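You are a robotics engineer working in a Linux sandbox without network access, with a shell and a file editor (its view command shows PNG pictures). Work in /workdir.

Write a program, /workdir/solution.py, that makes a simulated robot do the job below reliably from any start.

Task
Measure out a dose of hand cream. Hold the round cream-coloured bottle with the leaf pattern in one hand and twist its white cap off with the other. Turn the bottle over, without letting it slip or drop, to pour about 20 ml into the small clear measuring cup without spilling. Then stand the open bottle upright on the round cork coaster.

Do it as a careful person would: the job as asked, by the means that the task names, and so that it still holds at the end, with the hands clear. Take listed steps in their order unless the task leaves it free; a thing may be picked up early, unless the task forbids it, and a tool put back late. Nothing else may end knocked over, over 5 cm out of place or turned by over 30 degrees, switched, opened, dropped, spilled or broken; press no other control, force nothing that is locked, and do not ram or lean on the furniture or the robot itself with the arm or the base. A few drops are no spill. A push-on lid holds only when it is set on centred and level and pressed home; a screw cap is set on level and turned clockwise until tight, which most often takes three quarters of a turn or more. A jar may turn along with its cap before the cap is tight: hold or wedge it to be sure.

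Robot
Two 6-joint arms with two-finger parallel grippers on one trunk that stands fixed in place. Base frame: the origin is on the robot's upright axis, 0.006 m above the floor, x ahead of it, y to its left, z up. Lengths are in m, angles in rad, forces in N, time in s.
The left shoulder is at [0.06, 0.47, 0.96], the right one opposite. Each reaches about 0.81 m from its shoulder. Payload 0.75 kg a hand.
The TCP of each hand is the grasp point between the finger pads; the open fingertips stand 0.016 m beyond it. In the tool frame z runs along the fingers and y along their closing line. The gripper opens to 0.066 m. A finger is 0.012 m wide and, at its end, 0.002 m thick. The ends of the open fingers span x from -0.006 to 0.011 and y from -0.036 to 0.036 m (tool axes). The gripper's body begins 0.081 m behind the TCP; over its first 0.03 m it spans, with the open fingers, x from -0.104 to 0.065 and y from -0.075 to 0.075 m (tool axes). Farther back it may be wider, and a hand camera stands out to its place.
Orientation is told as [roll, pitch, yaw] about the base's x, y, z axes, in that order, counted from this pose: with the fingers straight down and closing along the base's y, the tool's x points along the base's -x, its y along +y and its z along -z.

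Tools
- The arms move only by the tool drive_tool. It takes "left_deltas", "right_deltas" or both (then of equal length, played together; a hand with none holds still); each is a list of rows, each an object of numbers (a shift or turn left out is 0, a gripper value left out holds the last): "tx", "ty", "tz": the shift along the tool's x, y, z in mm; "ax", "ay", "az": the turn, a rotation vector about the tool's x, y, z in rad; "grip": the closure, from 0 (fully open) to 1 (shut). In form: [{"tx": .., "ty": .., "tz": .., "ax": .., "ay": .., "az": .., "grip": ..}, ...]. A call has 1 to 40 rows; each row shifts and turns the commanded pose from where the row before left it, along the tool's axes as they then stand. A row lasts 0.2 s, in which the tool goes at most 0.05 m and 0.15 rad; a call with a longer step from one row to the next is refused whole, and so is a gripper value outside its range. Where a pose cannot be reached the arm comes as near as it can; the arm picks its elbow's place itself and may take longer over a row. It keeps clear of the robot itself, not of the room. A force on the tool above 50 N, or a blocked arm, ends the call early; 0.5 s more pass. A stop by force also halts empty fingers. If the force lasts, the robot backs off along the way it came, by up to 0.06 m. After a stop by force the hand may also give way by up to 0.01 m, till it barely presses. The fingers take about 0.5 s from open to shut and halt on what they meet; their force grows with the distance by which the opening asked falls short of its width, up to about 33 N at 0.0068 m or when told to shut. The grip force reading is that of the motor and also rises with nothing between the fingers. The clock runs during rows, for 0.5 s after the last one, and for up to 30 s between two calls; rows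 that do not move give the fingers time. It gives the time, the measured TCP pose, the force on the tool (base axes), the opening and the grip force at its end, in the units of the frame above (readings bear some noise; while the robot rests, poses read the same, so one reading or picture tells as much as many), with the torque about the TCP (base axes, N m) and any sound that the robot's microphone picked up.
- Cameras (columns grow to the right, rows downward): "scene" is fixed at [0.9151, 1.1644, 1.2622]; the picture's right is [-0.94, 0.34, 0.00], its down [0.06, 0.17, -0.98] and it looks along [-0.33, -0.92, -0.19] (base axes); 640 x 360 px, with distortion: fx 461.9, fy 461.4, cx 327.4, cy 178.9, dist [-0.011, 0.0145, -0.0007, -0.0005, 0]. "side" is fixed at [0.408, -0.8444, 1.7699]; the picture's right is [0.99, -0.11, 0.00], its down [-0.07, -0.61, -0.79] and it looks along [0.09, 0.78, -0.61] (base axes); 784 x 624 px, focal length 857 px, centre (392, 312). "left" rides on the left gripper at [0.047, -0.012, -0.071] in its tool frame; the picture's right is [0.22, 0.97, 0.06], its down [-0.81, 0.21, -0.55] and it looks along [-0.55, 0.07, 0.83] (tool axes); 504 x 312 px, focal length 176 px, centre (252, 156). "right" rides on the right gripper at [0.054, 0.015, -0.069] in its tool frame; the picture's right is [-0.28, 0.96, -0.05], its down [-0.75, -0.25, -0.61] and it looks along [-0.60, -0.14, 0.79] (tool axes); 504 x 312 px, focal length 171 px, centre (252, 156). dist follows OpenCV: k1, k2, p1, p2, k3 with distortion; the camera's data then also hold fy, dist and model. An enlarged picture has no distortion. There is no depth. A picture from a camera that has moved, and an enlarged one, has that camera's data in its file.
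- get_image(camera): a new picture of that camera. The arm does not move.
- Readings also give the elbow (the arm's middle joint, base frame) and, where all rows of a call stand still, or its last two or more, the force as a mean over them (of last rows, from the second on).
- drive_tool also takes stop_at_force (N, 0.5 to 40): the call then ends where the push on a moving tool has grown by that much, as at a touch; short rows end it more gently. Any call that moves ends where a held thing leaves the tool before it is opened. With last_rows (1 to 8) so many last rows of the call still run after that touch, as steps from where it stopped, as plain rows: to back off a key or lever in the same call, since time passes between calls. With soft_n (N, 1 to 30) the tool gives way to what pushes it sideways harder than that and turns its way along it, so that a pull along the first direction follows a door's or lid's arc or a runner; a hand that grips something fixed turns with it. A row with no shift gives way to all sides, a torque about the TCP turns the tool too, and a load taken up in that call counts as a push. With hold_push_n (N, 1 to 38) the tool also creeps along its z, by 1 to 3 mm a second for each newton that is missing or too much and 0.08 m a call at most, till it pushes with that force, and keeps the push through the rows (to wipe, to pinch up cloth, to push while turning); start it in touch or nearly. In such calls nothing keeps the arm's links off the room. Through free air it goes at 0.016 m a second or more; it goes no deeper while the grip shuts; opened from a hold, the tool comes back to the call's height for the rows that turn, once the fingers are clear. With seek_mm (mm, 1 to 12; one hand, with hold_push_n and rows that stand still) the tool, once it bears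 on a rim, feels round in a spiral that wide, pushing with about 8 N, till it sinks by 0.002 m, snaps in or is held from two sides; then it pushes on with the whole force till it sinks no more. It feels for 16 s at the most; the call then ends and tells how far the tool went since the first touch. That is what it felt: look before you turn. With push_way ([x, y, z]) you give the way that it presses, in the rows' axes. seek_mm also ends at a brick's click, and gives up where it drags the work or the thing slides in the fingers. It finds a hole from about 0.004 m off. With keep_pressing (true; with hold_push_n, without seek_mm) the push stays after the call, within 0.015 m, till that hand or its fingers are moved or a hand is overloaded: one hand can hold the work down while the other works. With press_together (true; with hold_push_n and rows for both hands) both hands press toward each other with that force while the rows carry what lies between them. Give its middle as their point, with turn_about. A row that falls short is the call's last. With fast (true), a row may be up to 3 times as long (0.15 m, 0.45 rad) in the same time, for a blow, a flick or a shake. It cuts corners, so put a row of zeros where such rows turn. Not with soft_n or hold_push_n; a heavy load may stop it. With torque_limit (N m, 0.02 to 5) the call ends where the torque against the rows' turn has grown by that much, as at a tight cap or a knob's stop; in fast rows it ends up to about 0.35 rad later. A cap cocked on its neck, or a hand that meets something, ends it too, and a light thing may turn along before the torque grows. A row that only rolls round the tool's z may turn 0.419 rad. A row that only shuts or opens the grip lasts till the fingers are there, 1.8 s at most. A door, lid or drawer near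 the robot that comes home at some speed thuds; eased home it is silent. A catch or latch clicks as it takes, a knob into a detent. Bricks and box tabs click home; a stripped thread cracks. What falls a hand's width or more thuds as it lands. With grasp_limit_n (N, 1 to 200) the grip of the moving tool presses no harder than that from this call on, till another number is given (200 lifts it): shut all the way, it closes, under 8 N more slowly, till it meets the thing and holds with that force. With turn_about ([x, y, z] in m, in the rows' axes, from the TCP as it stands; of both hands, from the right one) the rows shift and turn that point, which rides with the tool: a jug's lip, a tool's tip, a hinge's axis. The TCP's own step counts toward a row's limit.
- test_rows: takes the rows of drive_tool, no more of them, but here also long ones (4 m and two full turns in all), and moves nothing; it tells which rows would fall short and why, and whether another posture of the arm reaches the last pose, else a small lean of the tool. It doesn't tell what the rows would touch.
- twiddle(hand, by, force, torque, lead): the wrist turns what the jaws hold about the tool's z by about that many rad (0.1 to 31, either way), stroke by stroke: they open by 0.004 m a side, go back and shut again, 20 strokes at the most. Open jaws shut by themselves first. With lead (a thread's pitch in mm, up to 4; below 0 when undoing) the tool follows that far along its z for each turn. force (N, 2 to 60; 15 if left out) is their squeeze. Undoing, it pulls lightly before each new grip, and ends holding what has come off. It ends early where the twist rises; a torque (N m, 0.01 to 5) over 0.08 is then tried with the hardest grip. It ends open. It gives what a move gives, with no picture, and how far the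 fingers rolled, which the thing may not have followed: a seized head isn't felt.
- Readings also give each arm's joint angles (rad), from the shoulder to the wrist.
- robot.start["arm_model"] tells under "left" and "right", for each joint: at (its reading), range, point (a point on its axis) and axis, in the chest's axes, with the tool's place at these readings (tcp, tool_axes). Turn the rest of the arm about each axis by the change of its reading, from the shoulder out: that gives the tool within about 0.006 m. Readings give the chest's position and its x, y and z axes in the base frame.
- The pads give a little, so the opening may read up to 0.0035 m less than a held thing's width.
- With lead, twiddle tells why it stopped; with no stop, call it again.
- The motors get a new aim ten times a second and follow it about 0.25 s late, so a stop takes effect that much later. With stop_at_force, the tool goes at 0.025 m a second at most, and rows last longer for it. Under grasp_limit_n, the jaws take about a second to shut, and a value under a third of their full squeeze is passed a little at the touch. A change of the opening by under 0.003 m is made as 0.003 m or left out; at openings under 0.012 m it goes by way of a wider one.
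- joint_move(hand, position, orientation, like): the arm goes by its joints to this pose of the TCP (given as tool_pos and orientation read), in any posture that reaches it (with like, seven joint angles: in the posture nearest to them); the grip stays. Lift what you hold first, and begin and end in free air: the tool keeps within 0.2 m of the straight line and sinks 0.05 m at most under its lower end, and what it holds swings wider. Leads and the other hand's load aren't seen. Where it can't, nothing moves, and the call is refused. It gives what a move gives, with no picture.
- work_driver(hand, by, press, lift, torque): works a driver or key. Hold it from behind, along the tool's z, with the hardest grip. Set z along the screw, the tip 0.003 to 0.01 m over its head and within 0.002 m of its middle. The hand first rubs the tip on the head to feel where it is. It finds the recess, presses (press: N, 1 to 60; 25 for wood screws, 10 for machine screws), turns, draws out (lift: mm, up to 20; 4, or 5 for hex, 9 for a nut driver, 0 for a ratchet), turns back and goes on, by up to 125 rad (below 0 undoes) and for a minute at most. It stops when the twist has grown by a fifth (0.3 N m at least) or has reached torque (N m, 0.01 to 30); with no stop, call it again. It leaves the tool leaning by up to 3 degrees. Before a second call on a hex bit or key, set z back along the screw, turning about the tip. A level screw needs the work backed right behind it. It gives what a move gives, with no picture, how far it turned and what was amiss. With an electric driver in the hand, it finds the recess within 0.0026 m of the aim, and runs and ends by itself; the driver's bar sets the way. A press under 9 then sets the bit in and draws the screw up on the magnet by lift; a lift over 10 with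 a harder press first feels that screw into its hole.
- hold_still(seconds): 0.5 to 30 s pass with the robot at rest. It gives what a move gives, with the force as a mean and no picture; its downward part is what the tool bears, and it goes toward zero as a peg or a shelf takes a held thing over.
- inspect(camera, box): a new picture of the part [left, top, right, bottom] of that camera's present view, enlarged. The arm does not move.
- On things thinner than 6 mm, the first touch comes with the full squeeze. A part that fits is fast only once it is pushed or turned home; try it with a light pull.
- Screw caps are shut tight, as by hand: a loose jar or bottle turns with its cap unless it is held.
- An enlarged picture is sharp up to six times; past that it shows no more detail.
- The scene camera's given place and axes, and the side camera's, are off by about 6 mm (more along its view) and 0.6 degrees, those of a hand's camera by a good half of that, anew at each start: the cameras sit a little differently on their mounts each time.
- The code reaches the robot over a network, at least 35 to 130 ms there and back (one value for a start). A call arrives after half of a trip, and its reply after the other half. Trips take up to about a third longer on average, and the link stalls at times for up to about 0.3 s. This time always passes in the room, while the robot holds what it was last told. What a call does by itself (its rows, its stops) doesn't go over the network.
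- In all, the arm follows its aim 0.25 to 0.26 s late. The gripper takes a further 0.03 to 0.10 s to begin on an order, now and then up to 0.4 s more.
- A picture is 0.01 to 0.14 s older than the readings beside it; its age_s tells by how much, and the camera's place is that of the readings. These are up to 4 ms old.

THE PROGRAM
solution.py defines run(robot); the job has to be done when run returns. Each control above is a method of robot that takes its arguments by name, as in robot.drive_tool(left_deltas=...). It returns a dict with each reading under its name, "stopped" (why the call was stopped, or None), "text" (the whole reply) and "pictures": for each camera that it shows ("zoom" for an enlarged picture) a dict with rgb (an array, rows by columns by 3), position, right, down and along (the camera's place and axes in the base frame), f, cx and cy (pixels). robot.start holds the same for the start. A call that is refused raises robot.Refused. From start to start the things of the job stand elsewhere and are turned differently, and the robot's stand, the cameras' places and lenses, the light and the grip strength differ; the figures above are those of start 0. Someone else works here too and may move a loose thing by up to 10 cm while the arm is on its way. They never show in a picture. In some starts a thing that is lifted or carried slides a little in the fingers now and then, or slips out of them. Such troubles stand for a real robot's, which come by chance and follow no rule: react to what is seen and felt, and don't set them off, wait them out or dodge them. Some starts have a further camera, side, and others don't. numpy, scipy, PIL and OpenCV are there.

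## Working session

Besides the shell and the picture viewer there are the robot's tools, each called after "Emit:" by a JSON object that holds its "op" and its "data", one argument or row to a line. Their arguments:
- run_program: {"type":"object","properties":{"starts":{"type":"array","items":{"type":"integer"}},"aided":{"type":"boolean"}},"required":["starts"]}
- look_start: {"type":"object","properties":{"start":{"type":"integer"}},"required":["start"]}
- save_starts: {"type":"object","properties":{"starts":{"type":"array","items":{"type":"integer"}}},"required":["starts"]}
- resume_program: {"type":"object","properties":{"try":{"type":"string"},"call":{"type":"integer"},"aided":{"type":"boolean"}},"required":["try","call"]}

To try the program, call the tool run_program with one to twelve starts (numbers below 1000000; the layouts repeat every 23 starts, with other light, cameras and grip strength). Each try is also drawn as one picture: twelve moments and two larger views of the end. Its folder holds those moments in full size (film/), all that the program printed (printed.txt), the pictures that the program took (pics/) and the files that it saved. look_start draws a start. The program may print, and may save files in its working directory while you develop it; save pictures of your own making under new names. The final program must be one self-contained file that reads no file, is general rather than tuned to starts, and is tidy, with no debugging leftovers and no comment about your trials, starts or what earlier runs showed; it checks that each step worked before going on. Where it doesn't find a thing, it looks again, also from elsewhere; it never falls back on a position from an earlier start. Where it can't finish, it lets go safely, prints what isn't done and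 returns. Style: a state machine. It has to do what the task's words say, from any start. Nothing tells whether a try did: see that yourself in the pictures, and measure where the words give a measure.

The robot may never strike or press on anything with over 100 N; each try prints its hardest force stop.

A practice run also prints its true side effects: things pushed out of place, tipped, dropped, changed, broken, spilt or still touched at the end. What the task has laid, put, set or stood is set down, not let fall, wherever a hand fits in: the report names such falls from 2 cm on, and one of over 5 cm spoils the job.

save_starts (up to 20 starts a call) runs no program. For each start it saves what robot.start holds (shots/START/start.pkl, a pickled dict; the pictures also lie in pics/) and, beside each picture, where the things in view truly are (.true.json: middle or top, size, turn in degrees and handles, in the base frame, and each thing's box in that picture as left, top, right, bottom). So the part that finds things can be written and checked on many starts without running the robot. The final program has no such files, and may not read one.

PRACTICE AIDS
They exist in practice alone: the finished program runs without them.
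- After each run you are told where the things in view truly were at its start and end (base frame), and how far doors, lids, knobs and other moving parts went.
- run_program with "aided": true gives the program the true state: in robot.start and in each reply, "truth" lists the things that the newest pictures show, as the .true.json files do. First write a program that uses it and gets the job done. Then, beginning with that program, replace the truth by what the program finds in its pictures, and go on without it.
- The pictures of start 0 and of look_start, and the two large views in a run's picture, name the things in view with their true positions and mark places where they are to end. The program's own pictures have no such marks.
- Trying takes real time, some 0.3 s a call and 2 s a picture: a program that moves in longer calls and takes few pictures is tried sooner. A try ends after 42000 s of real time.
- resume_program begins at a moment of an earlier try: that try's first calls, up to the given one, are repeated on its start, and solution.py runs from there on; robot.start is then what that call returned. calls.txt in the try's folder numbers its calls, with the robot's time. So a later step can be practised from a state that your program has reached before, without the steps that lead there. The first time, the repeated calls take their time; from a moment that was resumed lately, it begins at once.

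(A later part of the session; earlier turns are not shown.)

```bash
cd /workdir && cat src/a_geometry.py src/b_arm.py src/e_rig.py
```

```text
"""Measures out a dose of hand cream.

One hand holds the bottle while the other twists the cap off and puts it down. The bottle is then
rolled over above the cup, the rising level is watched with the hand's camera, and the open bottle
is stood on the coaster. The things are found by their outlines, and each sighting also refines a
model of the arms' and cameras' errors. The state machine is the class Job at the end.
"""
import re
from functools import cached_property

import cv2
import numpy as np
from scipy import ndimage, stats
from scipy.spatial.transform import Rotation

UP = np.array([0.0, 0.0, 1.0])
DEG = np.pi / 180
HANDS = ("left", "right")
OTHER = {"left": "right", "right": "left"}
SIDE = {"left": 1, "right": -1}


class Trouble(Exception):
    """A step did not work."""


class Moved(Trouble):
    """A thing, named by the argument, is not where the running step took it to be."""


class Slipped(Trouble):
    """A thing, named by the argument, has left the fingers."""


# ---------------------------------------------------------------------------- geometry

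def norm(v):
    return np.linalg.norm(v, axis=-1)


def unit(v):
    return v / (np.linalg.norm(v, axis=-1, keepdims=True) + 1e-12)


def rot(v):
    return cv2.Rodrigues(np.asarray(v, float))[0]


def skew(v):
    return np.array([[0, -v[2], v[1]], [v[2], 0, -v[0]], [-v[1], v[0], 0]])


def angle(a, b):
    return np.arccos(np.clip(unit(a) @ unit(b), -1, 1))


def across(axis):
    """Two unit vectors at right angles to the axis and to each other."""
    first = unit(skew(axis) @ np.eye(3)[np.argmin(np.abs(axis))])
    return np.array([first, skew(axis) @ first])


class Shape:
    """A solid of revolution, given as (radius, height) pairs in mm from its foot up."""

    def __init__(self, kind, profile_mm, step=0.003):
        self.kind, self.step = kind, step
        self.profile = np.array(profile_mm, float) / 1000
        self.radius, self.height = self.profile[:, 0].max(), self.profile[-1, 1]

    def outline(self, eye, foot, axis):
        """Points and outward normals of the silhouette as seen from the eye."""
        rise = (eye - foot) @ axis
        toward = eye - foot - rise * axis
        away, toward = norm(toward) + 1e-9, unit(toward)
        closed = np.vstack([[0, 0], self.profile, [0, self.height]])
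        out_r, out_h = (unit(np.diff(closed, axis=0))[:, ::-1] * [1, -1]).T
        cos = (out_r * closed[:-1, 0] + out_h * (closed[:-1, 1] - rise)) / (out_r * away + 1e-12)
        grazing = np.arccos(np.clip(cos, -1, 1))
        path = np.column_stack([np.repeat(self.profile, 2, 0), np.repeat(grazing, 2)[1:-1]])
        legs = np.diff(path, axis=0)
        length = np.hypot(norm(legs[:, :2]), legs[:, 2] * path[:-1, 0])
        length[1::2] *= np.abs(cos[1:-1]) < 1
        run = np.r_[0, np.cumsum(length)]
        count = max(4, int(run[-1] / self.step))
        at = (np.arange(count) + 0.5) / count * run[-1]
        leg = np.searchsorted(run, at) - 1
        half = path[leg] + legs[leg] * ((at - run[leg]) / length[leg])[:, None]
        r, h, turn = np.vstack([half, half[::-1] * [1, 1, -1]]).T
        spoke = np.outer(np.cos(turn), toward) + np.outer(np.sin(turn), skew(axis) @ toward)
        points = foot + spoke * r[:, None] + np.outer(h, axis)
        rays = unit(points - eye)
        normals = unit(np.cross(spoke @ skew(axis), rays))
        core = foot + np.outer(np.clip(h, 0.002, self.height - 0.002), axis)
        normals *= np.sign(np.sum(normals * (points - core), 1))[:, None]
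        depths = 0.008 * np.sinh(np.linspace(-3.7, 3.7, 41))
        beside = (points + 0.0007 * normals)[:, None] + rays[:, None] * depths[:, None]
        free = ~self.contains(beside, foot, axis).any(1)
        return points[free], normals[free]

    def contains(self, points, foot, axis, margin=0.0):
        h = (points - foot) @ axis
        r = norm(points - foot - h[..., None] * axis)
        return r < np.interp(h, self.profile[:, 1], self.profile[:, 0] + margin, left=0, right=0)


class Fingertip:
    """The three edges that outline an open finger's end in its hand's camera."""
    kind, radius, height = "finger", 0.012, 0.0
    EDGES_MM = (((12.8, 8.8, -1.8), (9.0, 1.2, 16.5), (1, 0, 0)),
                ((9.0, 0.1, 16.5), (-1.0, 0.0, 16.5), (0, -1, 1)),
                ((-1.0, 0.0, 16.5), (-7.1, 1.7, -0.8), (-1, -1, 0)))

    def __init__(self, side, tool_axes):
        self.to_base = tool_axes * [1, side, 1]

    def outline(self, eye, foot, axis):
        points, normals = [], []
        for start, end, outward in np.array(self.EDGES_MM) @ self.to_base.T / 1000:
            edge = foot + np.linspace(start, end, 18)[2:-2]
            normal = unit(np.cross(end - start, edge - eye))
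            points.append(edge)
            normals.append(normal * np.sign(normal @ outward)[:, None])
        return np.vstack(points), np.vstack(normals)


class PartlyHidden:
    """A shape's outline from a height up, less what the bottle hides, unless that is most of it."""

    def __init__(self, shape, bottle, lowest=-1.0):
        self.shape, self.bottle, self.lowest = shape, bottle, lowest
        self.kind, self.radius, self.height = shape.kind, shape.radius, shape.height

    def outline(self, eye, foot, axis):
        points, normals = self.shape.outline(eye, foot, axis)
        sight = np.linspace(points, points + (eye - points) * min(1, 0.35 / norm(eye - foot)), 60)
        free = ~CAPPED.contains(sight, *self.bottle, margin=0.002).any(0)
        kept = (free | (free.mean() < 0.45)) & ((points - foot) @ axis > self.lowest)
        return points[kept], normals[kept]


BODY_MM = [(27.4, 0), (29.6, 1.3), (30, 3.5), (30, 32.7), (30.3, 33.7), (30.3, 100), (29.2, 107),
           (27.2, 112), (13.1, 135.7), (12, 139.4), (12, 149.5), (15, 149.8)]
CAPPED = Shape("bottle", BODY_MM + [(15, 168.8), (14.5, 170.1)])
OPENED = Shape("bottle", BODY_MM + [(15, 151.5), (12, 152), (12, 167)])
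CAP = Shape("bottle", [(15, 0), (15, 14.7), (14.5, 16)], 0.0015)
CUP = Shape("cup", [(16.9, 0), (18.2, 1.6), (24.05, 54.6)], 0.002)
COASTER = Shape("coaster", [(46.1, 0), (46.2, 3.3), (45.7, 4.8)])

# Bounds on log(red / green), log(green / blue) and log(green / the wood's green).
COLOURS = {"bottle": ((-0.2, -0.1, 0.5), (0.17, 0.38, 2.5)),
           "cup": ((-0.12, -0.2, 0.3), (0.3, 0.27, 1.7)),
           "coaster": ((0.04, 0.22, 0.12), (0.42, 0.75, 1.1))}


def grid(xs, ys, z):
    return np.stack(np.broadcast_arrays(xs[:, None], ys[None], z), -1)


# ---------------------------------------------------------------------------- arms

class Arm:
    """An arm as its motors read it.

    A stance is (x, y, z, pitch, roll): the fingers point away from the shoulder, in the arm's
    upright plane, pitched down from level and rolled about themselves. Round things need no more,
    and the wrist may pass through straight without flipping.
    """
    JOINTS = [0, 1, 3, 4, 5, 6]
    # Reading less command of each joint in degrees: empty and loaded, after turning forth and back.
    LAGS = (((-0.1, 0.2, 0.1, 0, -0.1, -0.3), (0.2, 1.3, 0.7, 0, 0.3, 0.3)),
            ((-0.1, 0.6, 0.3, 0, 0.1, -0.6), (0.2, 2.6, 1.1, 0, 0.5, 0.3)))

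    def __init__(self, name, start):
        model = start["arm_model"][name]
        chest = np.array(start["chest position"])
        self.name = name
        self.at, self.limits, self.points, self.axes = (
            np.array(model[key], float)[self.JOINTS] for key in ("at", "range", "point", "axis"))
        self.points, self.axes = self.points + chest, unit(self.axes)
        self.tcp = model["tcp"] + chest
        self.tool_axes = Rotation.from_matrix(np.array(model["tool_axes"]).T).as_matrix()
        self.shoulder = self.points[1]
        links = np.diff([self.shoulder, self.points[2], self.points[4], self.tcp], axis=0)
        self.lengths = norm(links)
        self.mirror = np.sign(self.axes[0, 2])
        outward = np.cross(self.axes[1], UP)
        self.zero = self.at[[1, 2, 4]] - np.diff(np.r_[0, np.arctan2(links @ outward, links[:, 2])])
        self.zero = (self.zero + np.pi) % (2 * np.pi) - np.pi
        self.read(start)
        self.aim = self.stance()  # the commanded stance
        self.sure = False         # whether that is known exactly
        self.loaded = False       # whether the hand bears the bottle
        self.lags = np.array(self.LAGS) * DEG

    def chain(self, joints):
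        """Points and axes of the joints, and the tool's place and axes."""
        turn, shift, points, axes = np.eye(3), np.zeros(3), [], []
        for point, axis, change in zip(self.points, self.axes, joints - self.at):
            points.append(turn @ point + shift)
            axes.append(turn @ axis)
            step = rot(axes[-1] * change)
            turn, shift = step @ turn, step @ (shift - points[-1]) + points[-1]
        return np.array(points), np.array(axes), turn @ self.tcp + shift, turn @ self.tool_axes

    def read(self, reply):
        self.joints = np.array(reply[self.name + "_joint angles"])[self.JOINTS]
        self.width = reply[self.name + "_gripper_width"]
        self.force = np.array(reply.get(self.name + "_mean force", reply[self.name + "_contact_force"]))
        tool_axes = Rotation.from_euler("xyz", reply[self.name + "_orientation"]).as_matrix()
        self.sharpen(np.array(reply[self.name + "_tool_pos"]), tool_axes * [-1, 1, -1])

    def sharpen(self, position, tool_axes):
        """Refines the coarsely rounded joint angles by the tool's pose."""
        points, axes, tcp, now = self.chain(self.joints)
        slope = np.vstack([np.cross(axes, tcp - points).T * 10, axes.T * 2, np.eye(6) * 0.3])
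        miss = np.r_[(position - tcp) * 10, Rotation.from_matrix(tool_axes @ now.T).as_rotvec() * 2]
        self.joints = self.joints + np.linalg.lstsq(slope, np.r_[miss, np.zeros(6)], rcond=None)[0]

    def heading(self, point):
        """The level direction from the shoulder to a point."""
        return unit(np.r_[point[:2] - self.shoulder[:2], 0])

    def distance(self, point):
        return norm(point[:2] - self.shoulder[:2])

    def axes_at(self, stance):
        ahead = self.heading(stance)
        z, y = ahead * np.cos(stance[3]) - UP * np.sin(stance[3]), skew(UP) @ ahead
        return np.column_stack([skew(y) @ z, y, z]) @ rot([0, 0, stance[4]])

    def stance(self, joints=None):
        """The stance nearest to some joint angles, or to the present readings."""
        _, _, tcp, tool_axes = self.chain(self.joints if joints is None else joints)
        pitch = np.arctan2(-tool_axes[2, 2], tool_axes[:, 2] @ self.heading(tcp))
        rolled = self.axes_at(np.r_[tcp, pitch, 0]).T @ tool_axes
        return np.r_[tcp, pitch, np.arctan2(rolled[1, 0], rolled[0, 0])]

    def joints_at(self, stance):
        upper, fore, hand = self.lengths
        out = self.distance(stance) - hand * np.cos(stance[3])
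        up = stance[2] - self.shoulder[2] + hand * np.sin(stance[3])
        cos = (out ** 2 + up ** 2 - upper ** 2 - fore ** 2) / (2 * upper * fore)
        bend = np.arccos(np.clip(cos, -1, 1))
        lean = np.arctan2(out, up) - np.arctan2(fore * np.sin(bend), upper + fore * np.cos(bend))
        shoulder, elbow, wrist = self.zero + [lean, bend, np.pi / 2 + stance[3] - lean - bend]
        ahead = self.heading(stance)
        swing = np.arctan2(ahead[1], ahead[0])
        return np.array([swing * self.mirror, shoulder, elbow, 0, wrist, stance[4] * self.mirror])

    def reaches(self, stance, slack=0.04):
        joints = self.joints_at(stance)
        inside = (joints > self.limits[:, 0] + slack) & (joints < self.limits[:, 1] - slack)
        return inside.all() and joints[2] - self.zero[1] > 0.12 + 2 * slack

    def aim_for(self, stance):
        """The command under which sag and friction leave the readings at a stance."""
        wanted, now = self.joints_at(stance), self.joints_at(self.stance())
        forth, back = self.lags[int(self.loaded)]
        lag = np.clip(now - self.joints_at(self.aim), forth - 0.5 * DEG, back + DEG)
        lag = np.where(wanted - now > 0.1 * DEG, np.minimum(lag, forth), lag)
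        lag = np.where(wanted - now < -0.1 * DEG, np.maximum(lag, back), lag)
        return self.stance(wanted - lag)

    def note_lags(self, before):
        """Learns the lags of the joints that have turned freely since an earlier stance."""
        now = self.joints_at(self.stance())
        turned, lag = now - self.joints_at(before), now - self.joints_at(self.aim)
        lags, usual = self.lags[int(self.loaded)], np.array(self.LAGS[int(self.loaded)]) * DEG
        telling = np.array([turned > 0.3 * DEG, turned < -0.3 * DEG])
        telling &= np.abs(lag - usual) < 0.3 * DEG + 0.8 * np.ptp(usual, axis=0)
        lags += 0.6 * telling * (lag - lags)


# ---------------------------------------------------------------------------- moving and looking

class Rig:
    """Moves the arms and takes pictures, in calibrated coordinates."""

    def __init__(self, robot):
        self.robot, self.pictures = robot, dict(robot.start["pictures"])
        self.time = robot.start["time_s"]
        self.arms = {name: Arm(name, robot.start) for name in HANDS}
        self.world = World(self.arms, self.pictures)
        self.fixed_cameras = [name for name in self.pictures if name not in HANDS]

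    def call(self, control, **arguments):
        reply = getattr(self.robot, control)(**arguments)
        self.time = reply.get("time_s", self.time)
        for arm in self.arms.values():
            if arm.name + "_joint angles" in reply:
                arm.read(reply)
        return reply

    def jump(self, hand, stance):
        """Goes to a stance given outright, so that the commanded pose is known."""
        arm = self.arms[hand]
        orientation = Rotation.from_matrix(arm.axes_at(stance) * [-1, 1, -1]).as_euler("xyz")
        try:
            reply = self.call("joint_move", hand=hand, position=stance[:3].tolist(),
                              orientation=orientation.tolist(),
                              like=np.insert(arm.joints_at(stance), 2, 0).tolist())
        except self.robot.Refused:
            self.move(hand, stance)
            return
        arm.aim, arm.sure = (arm.stance(), False) if reply["stopped"] else (stance, True)

    def drive(self, hand, stances, grip=None, **options):
        """One row to each stance. Returns why the arm was stopped, if it was."""
        arm, stopped = self.arms[hand], None
        for first in range(0, len(stances), 40):
            rows, aim = [], arm.aim
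            for stance in stances[first:first + 40]:
                axes = arm.axes_at(aim)
                turn = Rotation.from_matrix(axes.T @ arm.axes_at(stance)).as_rotvec()
                step = np.r_[1000 * (stance - aim)[:3] @ axes, turn]
                rows.append(dict(zip(("tx", "ty", "tz", "ax", "ay", "az"), step.tolist())))
                aim = stance
            if grip is not None:
                rows[0]["grip"] = grip
            reply = self.call("drive_tool", **{hand + "_deltas": rows}, **options)
            arm.aim = aim
            shortfall = max(map(float, re.findall(r"short by ([\d.]+) m", reply["text"])), default=-1)
            stopped = reply["stopped"] or ("out of reach" if shortfall > 0.008 else None)
            arm.sure &= shortfall < 0
            if stopped:
                arm.aim, arm.sure = arm.stance(), False
                break
        if any(arm.loaded and arm.width < 0.04 for arm in self.arms.values()):
            raise Slipped("bottle")
        return stopped

    def line(self, hand, start, end, speed=0.12, spin=0.6):
        """The stances of a straight move, eased in and out, one for each row."""
        arm, change = self.arms[hand], end - start
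        turn = norm(change[3:]) + angle(arm.heading(start), arm.heading(end))
        count = int(np.ceil(max(norm(change[:3]) / speed, turn / spin) / 0.2 + 1e-9))
        steps = np.r_[0.5, np.ones(count - 1), 0.5] if count > 1 else np.ones(1)
        return [start + change * part for part in np.cumsum(steps) / steps.sum()]

    def move(self, hand, aim, speed=0.12, spin=0.6, **options):
        """Takes the commanded pose to an aim, but never so far that the elbow straightens."""
        arm = self.arms[hand]
        for less in np.arange(0, 0.012, 0.002):
            end = aim - np.r_[less * arm.heading(aim), 0, 0]
            if arm.reaches(end, 0.005):
                return self.drive(hand, self.line(hand, arm.aim, end, speed, spin), **options)
        raise Trouble(f"a pose is out of the {hand} arm's reach")

    def go(self, hand, stance, speed=0.12, spin=0.6, **options):
        """Takes the readings to a stance through free air."""
        arm = self.arms[hand]
        before = arm.stance()
        stopped = self.move(hand, arm.aim_for(stance), speed, spin, **options)
        if stopped:
            raise Trouble(stopped)
        arm.note_lags(before)

    def grip(self, hand, closure, **options):
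        self.drive(hand, [self.arms[hand].aim] * 3, grip=closure, **options)
        return self.arms[hand].width

    def tool_at(self, hand, stance):
        """The true place and axes that the tool has when its readings are those of a stance."""
        arm = self.arms[hand]
        return self.world.tool(hand, {hand: (arm.joints_at(stance), arm.loaded)})[:2]

    def correction(self, hand, tcp, axes, goal):
        """The change of stance that takes a true tool pose to a goal."""
        point, target, direction, wanted = goal
        turn = np.zeros(2)
        pivots = np.column_stack([skew(UP) @ self.arms[hand].heading(tcp), axes[:, 2]])
        if direction is not None:
            slope = -skew(axes @ direction) @ pivots
            turn = np.linalg.solve(slope.T @ slope + 0.02 * np.eye(2), slope.T @ (wanted - axes @ direction))
        return np.r_[target - tcp - rot(pivots @ turn) @ axes @ point, turn]

    def stance_for(self, hand, goal, pitch, roll):
        """The stance, near a pitch and roll, that meets a goal.

        A goal is a point in the tool's frame and its target in the base frame, then a direction in
        the tool's frame and the one wanted of it (or None twice, to keep pitch and roll).
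        """
        stance = np.r_[goal[1], pitch, roll]
        stance[:3] -= self.arms[hand].axes_at(stance) @ goal[0]
        for _ in range(8):
            change = self.correction(hand, *self.tool_at(hand, stance), goal)
            stance = stance + change
            if norm(change) < 3e-4:
                break
        return stance

    def settle(self, hand, goal, within=0.002, tries=3):
        """Corrects till the readings meet a goal, twice as closely sideways. Returns the miss left."""
        arm = self.arms[hand]
        for attempt in range(tries + 1):
            change = self.correction(hand, *self.world.tool(hand)[:2], goal)
            miss = goal[1] - self.point(hand, goal[0])
            sideways = abs(miss @ skew(UP) @ arm.heading(arm.aim))
            if attempt == tries or (norm(miss) < within and sideways < within / 2
                                    and norm(change[3:]) < 1.2 * DEG):
                return miss
            self.go(hand, arm.stance() + change * (1.0 if attempt < 2 else 0.7), speed=0.05)

    def point(self, hand, point):
        """Where a point of a tool's frame truly is."""
        tcp, axes, _ = self.world.tool(hand)
        return tcp + axes @ point

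    def lens(self, camera, moment=None):
        return Lens(self.pictures[camera], *self.world.camera(camera, moment)[:2])

    def view(self, camera, box=None):
        """A new picture, or an enlarged one of a box."""
        if box is None:
            picture = self.call("get_image", camera=camera)["pictures"][camera]
        else:
            picture = self.call("inspect", camera=camera, box=box)["pictures"]["zoom"]
        if camera in HANDS:
            (eye, axes), (mount, mount_axes) = picture_pose(picture), self.world.mounts[camera]
            self.arms[camera].sharpen(eye - axes @ mount_axes.T @ mount, axes @ mount_axes.T)
        return View(picture, *self.world.camera(camera)[:2], camera, self.world.now())

    def zoom(self, camera, points, margin):
        """An enlarged picture of some points with a margin in metres; None if they are out of view."""
        lens = self.lens(camera)
        pixels = lens.project(points)
        if lens.inside(pixels).mean() < 0.3:
            return None
        pixels = np.clip(pixels, 0, lens.size)
        low, high = pixels.min(0), pixels.max(0)
        half = np.maximum((high - low) / 2 + margin * lens.pixels_per_metre(points.mean(0)), lens.size / 12)
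        half = np.minimum(half, lens.size / 2)
        middle = np.clip((low + high) / 2, half, lens.size - half)
        return self.view(camera, np.round(np.r_[middle - half, middle + half]).astype(int).tolist())

    def spot(self, camera, shape, place, within=0.15):
        """Looks for a thing near where it is believed to be."""
        foot, axis, _ = self.world.pose(place)
        sideways, depth, turn = self.world.doubt(camera, place)
        reach = min(3 * sideways + 0.008, within)
        view = self.zoom(camera, self.lens(camera).contour(shape, foot, axis)[0], reach)
        if view is None:
            return Match(None, shape, foot, axis)
        scale = min(2.5 * depth, 3 * within) / norm(foot - view.eye)
        tilt = 1e-4 if shape.kind == "finger" else max(turn, 0.02)
        return view.fit(shape, *view.search(shape, foot, axis, reach, 2 * turn, min(scale, 0.3)), tilt)

    def calibrate_fingers(self, hand):
        """Ties a hand's camera to its open fingertips."""
        found = 0
        for side in (-1, 1):
            place = self.world.held(hand, [0, side * self.arms[hand].width / 2, 0], UP, 0.0002, 0.003)
            match = self.spot(hand, Fingertip(side, self.world.tool(hand)[1]), place)
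            if match.seen > 0.7 and self.world.surprise(match, place) < 8:
                self.world.learn(match, place)
                found += 1
        return found == 2
```

```bash
cd /workdir && cat src/g_scene.py src/h_hands.py
```

```text
# ---------------------------------------------------------------------------- what stands where

class Board:
    """A map of the sideboard: where bare wood lies, and where something tall may stand."""
    CELL = 0.01

    def __init__(self, views, table, bottle):
        self.cells = grid(np.arange(0.3, 0.9, self.CELL), np.arange(-0.7, 0.7, self.CELL), table)
        wood = norm(self.cells - bottle) < CAPPED.radius + 0.015
        low = norm(self.cells - bottle) < 0.08
        top = wood.copy()
        for view in views:
            seen = view.wooden(view.project(self.cells))
            wood |= seen
            low |= seen | view.wooden(view.project(self.cells + 0.07 * UP))
            # From ahead of the edge, the wooden front passes for more top; from above it cannot.
            ahead, aside, _ = np.moveaxis(view.eye - self.cells, -1, 0)
            top |= ndimage.binary_opening(seen & (ahead - 0.2 * np.abs(aside) > -0.03))
        x, y = self.cells[..., 0], self.cells[0, :, 1]
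        edge = np.min(np.where(top, x, 1).min(0) + 0.2 * np.abs(y[:, None] - y), axis=1)
        bare = wood & (x >= edge)
        self.margin = ndimage.distance_transform_edt(np.pad(bare, 1))[1:-1, 1:-1] * self.CELL
        self.tall = self.cells[ndimage.binary_opening(~low & (x >= np.clip(edge, 0.37, 0.52)))]

    def spots(self, margin, near):
        """Points with bare wood round them, the nearest to a given one first."""
        spots = self.cells[::2, ::2][self.margin[::2, ::2] >= margin]
        return spots[np.argsort(norm((spots - near)[:, :2]))]

    def clears(self, balls):
        """Whether some balls (x, y, z, radius) keep well away from whatever may be tall."""
        balls = balls[balls[:, 2] - balls[:, 3] < self.cells[0, 0, 2] + 0.26]
        return (norm(balls[:, None, :2] - self.tall[:, :2]) - balls[:, 3:] > 0.04).all()


class Things:
    """Finds the bottle, the cup and the coaster, and keeps track of them and of the cap."""

    def __init__(self, rig):
        self.rig, self.world = rig, rig.world
        self.shapes = {"bottle": CAPPED, "cup": CUP, "coaster": COASTER, "cap": CAP}
        self.places = {}

    def foot(self, kind):
        return self.world.pose(self.places[kind])[0]

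    def distance(self, point, kinds):
        """How far a point is from the nearest of some things, of those whose places are known."""
        return min((norm(point - self.foot(kind)) for kind in kinds if kind in self.places), default=1.0)

    def visible(self, kind):
        """A thing's shape, less what the bottle hides of it."""
        if kind == "bottle" or "bottle" not in self.places:
            return self.shapes[kind]
        return PartlyHidden(self.shapes[kind], self.world.pose(self.places["bottle"])[:2])

    def behind_bottle(self, eye, point):
        if "bottle" not in self.places:
            return False
        foot, axis, _ = self.world.pose(self.places["bottle"])
        return CAPPED.contains(np.linspace(point, eye, 200), foot, axis, 0.005).any()

    def find(self, kind, views):
        """Hunts for a standing thing in whole pictures, and checks each lead in an enlarged one."""
        shape = self.shapes[kind]
        leads = [(score + 0.15 * (view.camera not in HANDS), foot, view)
                 for view in views for score, foot in view.hunt(shape, self.world.table)
                 if score > 0.3 and not self.behind_bottle(view.eye, foot + UP * shape.height / 2)]
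        for _, foot, view in sorted(leads, key=lambda lead: -lead[0])[:4]:
            place = self.world.standing(foot, 0.1)
            match = self.rig.spot(view.camera, shape, place, within=0.02)
            if match.holds(0.75) and self.world.surprise(match, place) < 8:
                self.world.learn(match, place)
                self.places[kind] = place
                return True
        return False

    def observe(self, camera, kind):
        """Whether a camera shows a thing about where it is believed to be; follows small shifts."""
        place = self.places[kind]
        vague = self.world.doubt(camera, place)[0] > 0.008
        match = self.rig.spot(camera, self.visible(kind), place)
        if not match.holds(0.7 if vague else 0.5):
            return False
        if self.world.surprise(match, place) > 8:
            if match.share < 0.85 or vague:
                return False
            place = self.loosen(kind)
        self.world.learn(match, place)
        return True

    def loosen(self, kind, spread=0.008):
        """Allows for a thing's having shifted a little."""
        old = self.places[kind]
        if old.hand:
            self.places[kind] = self.world.held(old.hand, *self.world.in_hand(old), spread, 15 * spread)
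        else:
            self.places[kind] = self.world.standing(self.foot(kind), spread, old.raised)
        return self.places[kind]

    def confirm(self, kind, hand, looks=1):
        """Whether some camera, the given hand's first, still shows a thing at its place."""
        seen = 0
        for camera in [hand, OTHER[hand]] + self.rig.fixed_cameras[::-1]:
            if seen < looks and camera != self.places[kind].hand:
                seen += self.observe(camera, kind)
        return seen > 0

    def gap(self, balls, kinds=("cup", "cap")):
        """The least distance between some balls (x, y, z, radius) and standing things."""
        gaps = [1.0]
        for kind in kinds:
            if kind in self.places and not self.places[kind].hand:
                shape, offsets = self.shapes[kind], balls[:, :3] - self.foot(kind)
                outside = np.column_stack([norm(offsets[:, :2]) - shape.radius, offsets[:, 2] - shape.height])
                gaps.append(np.min(norm(np.maximum(outside, 0)) - balls[:, 3]))
        return min(gaps)


# ---------------------------------------------------------------------------- handling the bottle

FLAT = 8 * DEG  # the pitch of a grasp that leaves the cap free for the other hand
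GRASP_PITCHES = (FLAT, 18 * DEG, 28 * DEG, 38 * DEG)
CENTRE = np.array([0.52, 0.0, 0.0])  # both arms reach here with ease

# Balls (x, y, z, radius in mm) that fill one side of a gripper and its wrist, in the tool's frame.
HALF_GRIPPER = np.array([(3, 34, 10, 7), (3, 37, -10, 11), (0, 42, -35, 15), (0, 50, -65, 22),
                         (0, 50, -100, 27), (38, 18, -95, 25), (-85, 15, -112, 35), (0, 0, -115, 42),
                         (0, 0, -160, 42), (0, 0, -205, 45), (0, 0, -270, 40)]) / 1000
GRIPPER = np.vstack([HALF_GRIPPER, HALF_GRIPPER * [1, -1, 1, 1]])


def planned_hold(pitch):
    """The bottle's foot and axis in the frame of a tool that has grasped it at a pitch."""
    axis = -np.array([np.cos(pitch), 0, np.sin(pitch)])
    return np.array([0.003, 0, 0.003]) - 0.085 * axis, axis


class Hand:
    """One arm's ways of getting about, and of picking the bottle up and setting it down."""

    def __init__(self, name, rig, things):
        self.name, self.rig, self.things = name, rig, things
        self.world, self.arm = rig.world, rig.arms[name]
        self.pitch = None   # of the present grasp on the bottle
        self.origin = None  # where that grasp took the bottle from

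    def hold(self):
        return self.world.in_hand(self.things.places["bottle"])

    def check_hold(self, looks=2):
        """Sees how the bottle sits in the fingers now. Returns whether it was seen."""
        for spread in (0.003, 0.012):
            self.things.loosen("bottle", spread)
            if self.things.confirm("bottle", OTHER[self.name], looks):
                return True
        return False

    def balls(self, stance, hold=None):
        """Balls that fill the gripper at a stance, and the bottle if a hold is given."""
        balls = GRIPPER
        if hold:
            centres = hold[0] + np.outer([0.018, 0.05, 0.09, 0.125, 0.155], hold[1])
            balls = np.vstack([balls, np.column_stack([centres, [0.034, 0.034, 0.034, 0.024, 0.018]])])
        tcp, axes = self.rig.tool_at(self.name, stance)
        return np.column_stack([tcp + balls[:, :3] @ axes.T, balls[:, 3]])

    def swept(self, start, end):
        """Balls that fill the gripper's straight way between two stances."""
        return np.vstack([self.balls(stance) for stance in np.linspace(start, end, 12)])

    def reaches(self, stance):
        """Whether a stance is in reach with room for corrections."""
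        return all(self.arm.reaches(stance + np.r_[more * self.arm.heading(stance) + 0.03 * UP, 0, 0])
                   for more in (-0.01, 0.008))

    def upright(self, hold, foot):
        """The stance at which a held bottle is upright with its foot at a point."""
        return self.rig.stance_for(self.name, (hold[0], foot, hold[1], UP), np.arcsin(-hold[1][2]), 0)

    def backed(self, stance, distance):
        """A stance drawn back along the fingers, as far as the arm can fold."""
        distance = min(distance, max(self.arm.distance(stance) - 0.3, 0) / max(np.cos(stance[3]), 0.01))
        return stance - np.r_[distance * self.rig.tool_at(self.name, stance)[1][:, 2], 0, 0]

    def serves(self, pitch, foot, room=0.01):
        """Whether a grasp at a pitch can take a bottle from a point, or stand it there."""
        if not 0.35 < self.arm.distance(foot) < 0.82:
            return False
        stance = self.upright(planned_hold(pitch), foot)
        return self.reaches(stance) and self.things.gap(self.swept(stance, self.backed(stance, 0.06))) > room

    def travel(self, stance):
        """Goes to a stance, by way of a greater height if a thing is near the straight way."""
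        start, hold = self.arm.stance(), self.hold() if self.arm.loaded else None

        def gap(s):
            return self.things.gap(self.balls(s, hold), ("bottle", "cup", "cap"))

        room = min(0.035, gap(start), gap(stance)) - 0.002
        for level in self.world.table + np.array([0, 0.14, 0.17, 0.2, 0.25, 0.3]):
            way = [np.r_[s[:2], max(s[2], level), s[3:]] for s in (start, stance)]
            if min(map(gap, np.linspace(*way, 16))) > room:
                break
        for point in way:
            if min(norm(point - start), norm(point - stance)) > 0.004:
                self.rig.go(self.name, point)
        self.rig.go(self.name, stance)

    def lookout(self, point, out=0.3, up=0.3, pitch=60, roll=0):
        """A stance high over the sideboard, facing a point."""
        return np.r_[self.arm.shoulder + self.arm.heading(point) * out + UP * up, pitch * DEG, roll * DEG]

    def watch(self, point):
        """Goes out of the other hand's way, with the camera on a point."""
        stance = self.lookout(point)
        if norm(stance - self.arm.stance()) > 0.06:
            self.travel(stance)
        if not self.arm.sure:
            self.rig.jump(self.name, stance)

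    def stand_by(self):
        """Holds the bottle upright, out of the other hand's way."""
        foot = self.arm.shoulder + 0.4 * self.arm.heading(self.arm.stance())
        self.travel(self.upright(self.hold(), np.r_[foot[:2], self.world.table + 0.12]))
        if not self.arm.sure:
            self.rig.jump(self.name, self.arm.aim)

    def withdraw(self):
        """Opens the fingers and draws them back from whatever is between them."""
        self.arm.loaded = False
        self.rig.grip(self.name, 0)
        self.rig.go(self.name, self.backed(self.arm.stance(), 0.06), speed=0.05)

    def pick_up(self, pitch):
        rig, things, name = self.rig, self.things, self.name
        foot, axis = planned_hold(pitch)

        def goal(back):
            return foot + [0, 0, back] + 0.085 * axis, things.foot("bottle") + 0.085 * UP, axis, UP

        def look():
            if not things.confirm("bottle", name):
                raise Moved("bottle")

        self.travel(self.backed(rig.stance_for(name, goal(0), pitch, 0), 0.12) + [0, 0, 0.04, 18 * DEG, 0])
        look()
        for back in (0.055, 0.032, 0.016, 0):
            rig.go(name, rig.stance_for(name, goal(back), pitch, 0), speed=0.06)
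            if back > 0.03:
                look()
            rig.settle(name, goal(back), 0.003 if 0 < back < 0.04 else 0.005, tries=2)
        tcp, axes, _ = self.world.tool(name)
        gripped, axis = (goal(0)[1] - tcp) @ axes * [1, 0, 1], UP @ axes
        if not 0.048 < rig.grip(name, 1) < 0.063:
            raise Moved("bottle")
        self.arm.loaded, self.pitch, self.origin = True, pitch, things.foot("bottle")
        things.places["bottle"] = self.world.held(name, gripped - 0.085 * axis, axis, 0.003, 0.04)
        rig.go(name, self.arm.stance() + [0, 0, 0.035, 0, 0], speed=0.05)

    def hover(self, spot):
        self.travel(self.upright(self.hold(), spot + 0.035 * UP))
        self.check_hold()

    def set_down(self, spot):
        """Lowers the bottle from over a spot till it stands, and lets go."""
        rig, things, name = self.rig, self.things, self.name
        foot, axis = self.hold()
        rig.settle(name, (foot, spot + 0.022 * UP, axis, UP), 0.006)
        rig.settle(name, (foot, spot + 0.008 * UP, axis, UP), 0.005, tries=2)
        heights = [things.foot("bottle")[2]]
        while len(heights) < 3 or heights[-3] - heights[-1] > 0.004:
            if heights[-1] < spot[2] - 0.025:
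                raise Trouble("nothing bears the bottle")
            rig.move(name, self.arm.aim - [0, 0, 0.006, 0, 0], speed=0.02)
            heights.append(things.foot("bottle")[2])
        raised = spot[2] - self.world.table
        things.places["bottle"] = self.world.standing(things.foot("bottle"), 0.004, raised)
        self.withdraw()
        self.watch(spot)
```

```bash
cd /workdir && cat src/k_job.py; cat dbg.py | head -80; ls
```

```text
# ---------------------------------------------------------------------------- the state machine

class Job:
    """Each state does a step, checks it and returns the next state."""
    KINDS = ("bottle", "cup", "coaster")
    MOST_SETBACKS = 7
    # How far aside the hands look, how far out they reach, and their pitch and roll in degrees.
    VANTAGES = ((0, 0.3, 60, 0), (0.3, 0.3, 60, 0), (-0.3, 0.3, 60, 0),
                (0.15, 0.42, 30, 100), (-0.15, 0.42, 30, 100))

    def __init__(self, robot):
        self.rig = Rig(robot)
        self.things = Things(self.rig)
        self.hands = {name: Hand(name, self.rig, self.things) for name in HANDS}
        self.pourers = {name: Pourer(hand) for name, hand in self.hands.items()}
        self.board = None
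        self.uncapper = None  # set while the cap is in a hand
        self.opened = self.poured = self.stood = False
        self.setbacks = 0

    def run(self):
        state = self.start
        while state:
            state = self.attempt(state)

    def attempt(self, state):
        """Runs a state and returns the next one, which after a setback is to recover or to give up."""
        try:
            return state()
        except (Trouble, self.rig.robot.Refused) as trouble:
            print(f"{state.__name__}: {trouble!r}")
            self.setbacks += 1
            return self.recover if self.setbacks <= self.MOST_SETBACKS else self.give_up

    @property
    def holder(self):
        return next((hand for hand in self.hands.values() if hand.arm.loaded), None)

    def free_hands(self):
        busy = self.holder, self.uncapper and self.uncapper.turner
        return [hand for hand in self.hands.values() if hand not in busy]

    def search(self):
        """Finds the things whose places are not known, looking from one vantage after another."""
        for aside, out, pitch, roll in self.VANTAGES:
            missing = [kind for kind in self.KINDS if kind not in self.things.places]
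            if not missing:
                return
            for hand in self.free_hands():
                hand.travel(hand.lookout(CENTRE + [0.1, aside, 0], out, 0.3, pitch, SIDE[hand.name] * roll))
            cameras = self.rig.fixed_cameras + [hand.name for hand in self.free_hands()]
            views = [self.rig.view(camera) for camera in cameras]
            if all([self.things.find(kind, views) for kind in missing]):
                return
        raise Trouble("not found: " + ", ".join(set(self.KINDS) - set(self.things.places)))

    def useful_grasps(self):
        """The hands and pitches of grasp with which the next step can be done, the best first."""
        cup, coaster = self.things.foot("cup"), self.things.foot("coaster")
        if self.poured:
            hands = sorted(self.hands.values(), key=lambda hand: hand.arm.distance(coaster))
            return [(hand, pitch) for pitch in GRASP_PITCHES for hand in hands if hand.serves(pitch, coaster)]
        bottle = np.r_[self.things.foot("bottle")[:2], cup[2]]
        hands = sorted(self.hands.values(), key=lambda hand: (
            hand.arm.distance(cup) - hand.serves(FLAT, bottle) - hand.serves(FLAT, coaster)))
        return [(hand, FLAT) for hand in hands if self.pourers[hand.name].plan()]

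    def suits(self, hand, pitch, spot):
        """Whether a grasp can stand the bottle on a spot, or take it from there, with room to spare."""
        if not (0.42 < hand.arm.distance(spot) < 0.74 and hand.serves(pitch, spot, 0.025)):
            return False
        return self.board.clears(hand.swept(hand.lookout(spot), hand.upright(planned_hold(pitch), spot)))

    def bare_spots(self):
        """Free places on the sideboard where the holding hand can stand the bottle."""
        return (spot for margin in (0.045, 0.03, 0.015) for spot in self.board.spots(margin, CENTRE)
                if self.things.distance(spot, ("cup", "coaster", "cap")) > 0.1
                and self.suits(self.holder, self.holder.pitch, spot))

    def set_aside(self, spot=None):
        """Stands the bottle on a given spot, else on a bare one, else where it was taken from."""
        spot = next(self.bare_spots(), self.holder.origin) if spot is None else spot
        self.hands[OTHER[self.holder.name]].watch(spot)
        self.holder.hover(spot)
        self.holder.set_down(np.r_[spot[:2], self.rig.world.table])

    def clear_hands(self):
        """Notes what the hands have lost, and takes both up and away from the things."""
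        if self.holder and self.holder.arm.width < 0.04:
            self.holder.arm.loaded = False
            del self.things.places["bottle"]
        if self.uncapper and not 0.01 < self.uncapper.turner.arm.width < 0.04:
            self.uncapper = None
        for hand in self.free_hands():
            if hand.arm.distance(hand.arm.stance()) > 0.33 or hand.arm.width < 0.06:
                hand.withdraw()
        for hand in self.hands.values():
            if hand is not self.holder:
                hand.watch(CENTRE)
        if self.holder:
            self.holder.stand_by()

    # The states

    def start(self):
        for hand in self.hands.values():
            self.rig.jump(hand.name, hand.lookout(CENTRE + [0.1, 0, 0]))
            if hand.arm.width < 0.06:
                self.rig.grip(hand.name, 0)
            self.rig.calibrate_fingers(hand.name)
        return self.survey

    def survey(self):
        """Finds the things, and calibrates the arms by looking at them from several stances."""
        rig, things = self.rig, self.things
        self.search()
        views = []

        def look(camera):
            views.append(rig.view(camera))
            return sum(things.observe(camera, kind) for kind in self.KINDS)

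        for camera in rig.fixed_cameras:
            look(camera)
        middle = np.mean([things.foot(kind) for kind in self.KINDS], 0)
        for name, hand in self.hands.items():
            seen = look(name)
            for stance in (hand.lookout(middle, 0.42, 0.24, 30, SIDE[name] * 100),
                           hand.lookout(CENTRE, 0.58, 0.25, 30, SIDE[name] * 165),
                           hand.lookout(things.foot("bottle"), 0.32, 0.23, 50)):
                hand.travel(stance)
                seen += look(name)
            if seen < 3:
                raise Trouble(f"the {name} hand's camera does not find the things")
        for view in views:
            view.eye, view.axes, _ = rig.world.camera(view.camera, view.moment)
        self.board = Board(views, rig.world.table, things.foot("bottle"))
        return self.decide

    def decide(self):
        if not self.board:
            return self.survey
        if self.uncapper:
            return self.park_cap
        if not self.holder:
            return self.pick_up
        if (self.holder, self.holder.pitch) not in self.useful_grasps():
            return self.hand_over
        return self.stand if self.poured else self.pour if self.opened else self.uncap

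    def pick_up(self):
        foot = self.things.foot("bottle")
        others = [(hand, pitch) for pitch in GRASP_PITCHES for hand in self.hands.values()]
        for hand, pitch in self.useful_grasps() + others:
            if hand.serves(pitch, foot):
                self.hands[OTHER[hand.name]].watch(foot)
                hand.pick_up(pitch)
                return self.decide
        raise Trouble("no hand can get at the bottle")

    def hand_over(self):
        """Stands the bottle where it can be taken in the way that the next step needs."""
        grasps = self.useful_grasps()
        for spot in self.bare_spots():
            if any(self.suits(hand, pitch, spot) for hand, pitch in grasps):
                self.set_aside(spot)
                return self.decide
        raise Trouble("there is no way to get the bottle to where it is needed")

    def uncap(self):
        uncapper = Uncapper(self.holder, self.hands[OTHER[self.holder.name]], self.board)
        uncapper.turner.watch(CENTRE)
        uncapper.present()
        if uncapper.twist_off():
            self.uncapper = uncapper
        self.opened, self.things.shapes["bottle"] = True, OPENED
        self.rig.go(uncapper.turner.name, uncapper.turner.backed(uncapper.turner.arm.stance(), 0.08))
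        return self.decide

    def park_cap(self):
        self.uncapper.turner.watch(CENTRE)
        if self.holder:
            self.holder.stand_by()
        if self.uncapper.turner.arm.width < 0.01:
            raise Slipped("cap")
        self.uncapper.put_down()
        self.uncapper = None
        return self.decide

    def pour(self):
        pourer = self.pourers[self.holder.name]
        self.hands[OTHER[pourer.name]].watch(self.things.foot("cup"))
        print(f"The cup holds {pourer.dose():.1f} ml.")
        self.poured = True
        return self.decide

    def stand(self):
        holder, things = self.holder, self.things
        watcher = OTHER[holder.name]
        self.hands[watcher].watch(things.foot("coaster"))
        if not things.confirm("coaster", watcher):
            raise Moved("coaster")
        holder.hover(things.foot("coaster"))
        if not things.confirm("coaster", watcher, looks=2):
            raise Moved("coaster")
        holder.set_down(things.foot("coaster") + UP * COASTER.height)
        return self.check

    def check(self):
        for kind in ("bottle", "coaster"):
            if not self.things.confirm(kind, "left", looks=2):
                raise Moved(kind)
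        self.stood = norm((self.things.foot("bottle") - self.things.foot("coaster"))[:2]) < 0.015
        return None if self.stood else self.decide

    def recover(self):
        """Gets empty hands clear, and finds anew whatever is not where it was."""
        self.clear_hands()
        for kind in self.KINDS:
            place = self.things.places.get(kind)
            if place and not place.hand and not self.things.confirm(kind, "left"):
                del self.things.places[kind]
        self.search()
        return self.check if self.poured and not self.holder else self.decide

    def give_up(self):
        """Sets down what the hands hold, and tells what is left undone."""
        self.attempt(self.clear_hands)
        if self.uncapper:
            self.attempt(self.park_cap)
        if self.holder:
            self.attempt(self.set_aside)
        self.attempt(self.clear_hands)
        steps = {"taking the cap off": self.opened, "pouring the dose": self.poured,
                 "standing the bottle on the coaster": self.stood}
        print("Not done: " + ", ".join(step for step, done in steps.items() if not done) + ".")
        return None


def run(robot):
    Job(robot).run()
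"""development-only hooks: logging, overlays, checkpoints"""
import pickle,os,time,numpy as np,cv2
np.set_printoptions(precision=4,suppress=True,linewidth=220)
S=dict(n=0,truth={},last=None)
NM={'bottle':'hand cream bottle','cup':'measuring cup','coaster':'cork coaster'}
def install(g,verbose=True):
    Rig,View,World=g['Rig'],g['View'],g['World']
    os.makedirs('dbg',exist_ok=True)
    call=Rig.call
    def call2(self,control,**k):
        t0=time.time();r=call(self,control,**k);S['n']+=1;S['last']=r
        with open('wall.txt','a') as f: print(S['n'],control,self.time,'%.1f'%(time.time()-t0),file=f)
        if r.get('truth'): S['truth']={t['name']:t for t in r['truth']}
        if control in('drive_tool','joint_move','twiddle','hold_still'):
            with open('joints.txt','a') as f:
                for h,a in self.arms.items():
                    if h+'_deltas' in k: print(S['n'],int(h=='right'),int(a.loaded),*a.joints_at(a.aim).round(4),*a.joints.round(4),*a.force,file=f)
        if r['stopped']: print(f"[{S['n']}] STOPPED",control,r['stopped'])
        for l in r['text'].split('\n'):
            if any(w in l for w in('short','sound','heard','microphone')): print(f"[{S['n']}] TEXT",l)
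        return r
    Rig.call=call2
    spot=Rig.spot
    def spot2(self,camera,shape,place,*a,**k):
        d=self.world.doubt(camera,place);f=self.world.pose(place)[0]
        m=spot(self,camera,shape,place,*a,**k)
        if m.view is None: print('   spot',camera,shape.kind,'out of view');return m
        s=self.world.surprise(m,place) if m.evidence is not None else -1
        print(f"   [{S['n']}] spot {camera} {shape.kind} share {m.share:.2f} seen {m.seen:.2f} surprise {s:.1f} doubt {d[0]*1e3:.1f} moved",((m.foot-f)*1e3).round(1))
        overlay(m,f'{m.seen:.2f} s{s:.1f}');return m
    Rig.spot=spot2
def overlay(m,txt=''):
    im=m.view.rgb[...,::-1].copy()
    for u in m.view.contour(m.shape,m.foot,m.axis)[1]:
        if np.abs(u).max()<5000: cv2.circle(im,tuple(np.round(u*8).astype(int)),7,(0,255,0),-1,cv2.LINE_AA,3)
    cv2.putText(im,txt,(4,im.shape[0]-6),0,.6,(0,255,255),2)
    cv2.imwrite(f"dbg/{S['n']:03d}_{m.view.camera}_{m.shape.kind}.jpg",im)
def show(rig,h,tag=''):
    a=rig.arms[h];e=a.stance()-a.aim
    print(f"[{S['n']}] {tag} t={rig.time} {h} aim",a.aim[:3],np.degrees(a.aim[3:]).round(1),'lag',(e[:3]*1e3).round(1),np.degrees(e[3:]).round(1),'F',a.force,'T',S['last'].get(h+'_wrist_torque'),'w',a.width,S['last'].get(h+'_gripper_force'),'q',a.joints[3:].round(2))
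def truth(rig,h=None):
    for n in('hand cream bottle','lid'):
        t=S['truth'].get(n)
        if t:
            e=''
            if h: p,R,_=rig.world.tool(h);e=(R.T@(np.array(t['centre'])-p)*1e3).round(1)
            if not h or np.abs(e).max()<100:print('      ',n[-6:],*[f'{k}={v}' for k,v in t.items() if k not in('size','box','name')],'in tool',e)
def checkpoint(obj,rig,name):
    r=rig.robot;rig.robot=None;pickle.dump((obj,S['n']),open(name+'.pkl','wb'));rig.robot=r;print('CHECKPOINT',name,'call',S['n'])
def restore(path):
    obj,S['n']=pickle.load(open(path,'rb'));return obj

def thing_errors(job):
    out=[]
    for k,p in job.things.places.items():
        t=S['truth'].get(NM.get(k,'lid'))
        if t:
            f,a,_=job.rig.world.pose(p);c=f+a*{'bottle':.0838,'cup':.0273,'coaster':.0024,'cap':.008}[k]
            out.append(f"{k} {c.round(3)} true-est {((np.array(t['centre'])-c)*1e3).round(0)} tilt {t.get('tilt',0)}/{np.degrees(np.arccos(min(1,a[2]))):.0f}")
    return ' | '.join(out)
def install_job(g):
    install(g);Job,Rig,Things,Pourer=g['Job'],g['Rig'],g['Things'],g['Pourer'];T0=time.time()
    def wrap(name):
        fn=getattr(Job,name)
        def w(self):
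            print(f"=== {name} call {S['n']} t={self.rig.time} wall {time.time()-T0:.0f}",thing_errors(self),flush=True);S['job']=self
            if name!='start':r=self.rig.robot;self.rig.robot=None;pickle.dump((self,S['n']),open(f"ck{S['n']}_{name}.pkl",'wb'));self.rig.robot=r
            return fn(self)
        w.__name__=name;setattr(Job,name,w)
    for n in 'start survey pick_up hand_over uncap park_cap pour stand check recover give_up'.split():wrap(n)
    settle=Rig.settle
    def settle2(self,hand,*a,**k):
        n=S['n'];m=settle(self,hand,*a,**k);print(f"   [{S['n']}] settle {hand} {S['n']-n} moves miss",(m*1e3).round(1));return m
    Rig.settle=settle2
    grip=Rig.grip
    def grip2(self,hand,c,**k):
        truth(self,hand);w=grip(self,hand,c,**k);print(f"   [{S['n']}] grip {hand} {c} -> {w}");truth(self,hand);return w
    Rig.grip=grip2
    zoom=Rig.zoom
    def zoom2(self,*a):
__pycache__
bad.sh
cal_done
cl.py
core.py
dbg.py
dev_cal.py
dev_exp.py
dev_full.py
dev_nopour.py
ed.py
f0.txt
f1.txt
fake.py
g0.txt
g1.txt
gl.py
gv.py
job.pkl
mont.py
pics
replay.py
rg.py
rs.py
runs
sd.py
shots
showlog.py
sol_v1.py
solution.py
sp.py
src
start0
t10.py
t11.py
t12.py
t13.py
t14.py
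t15.py
t16.py
t17.py
t18.py
t19.py
t2.py
t20.py
t21.py
t22.py
t23.py
t24.py
t25.py
t26.py
t27.py
t28.py
t29.py
t3.py
t30.py
t31.py
t32.py
t33.py
t4.py
t5.py
t6.py
t7.py
t8.py
t9.py
tab.py
top.py
v
vis.py
xl.py
```

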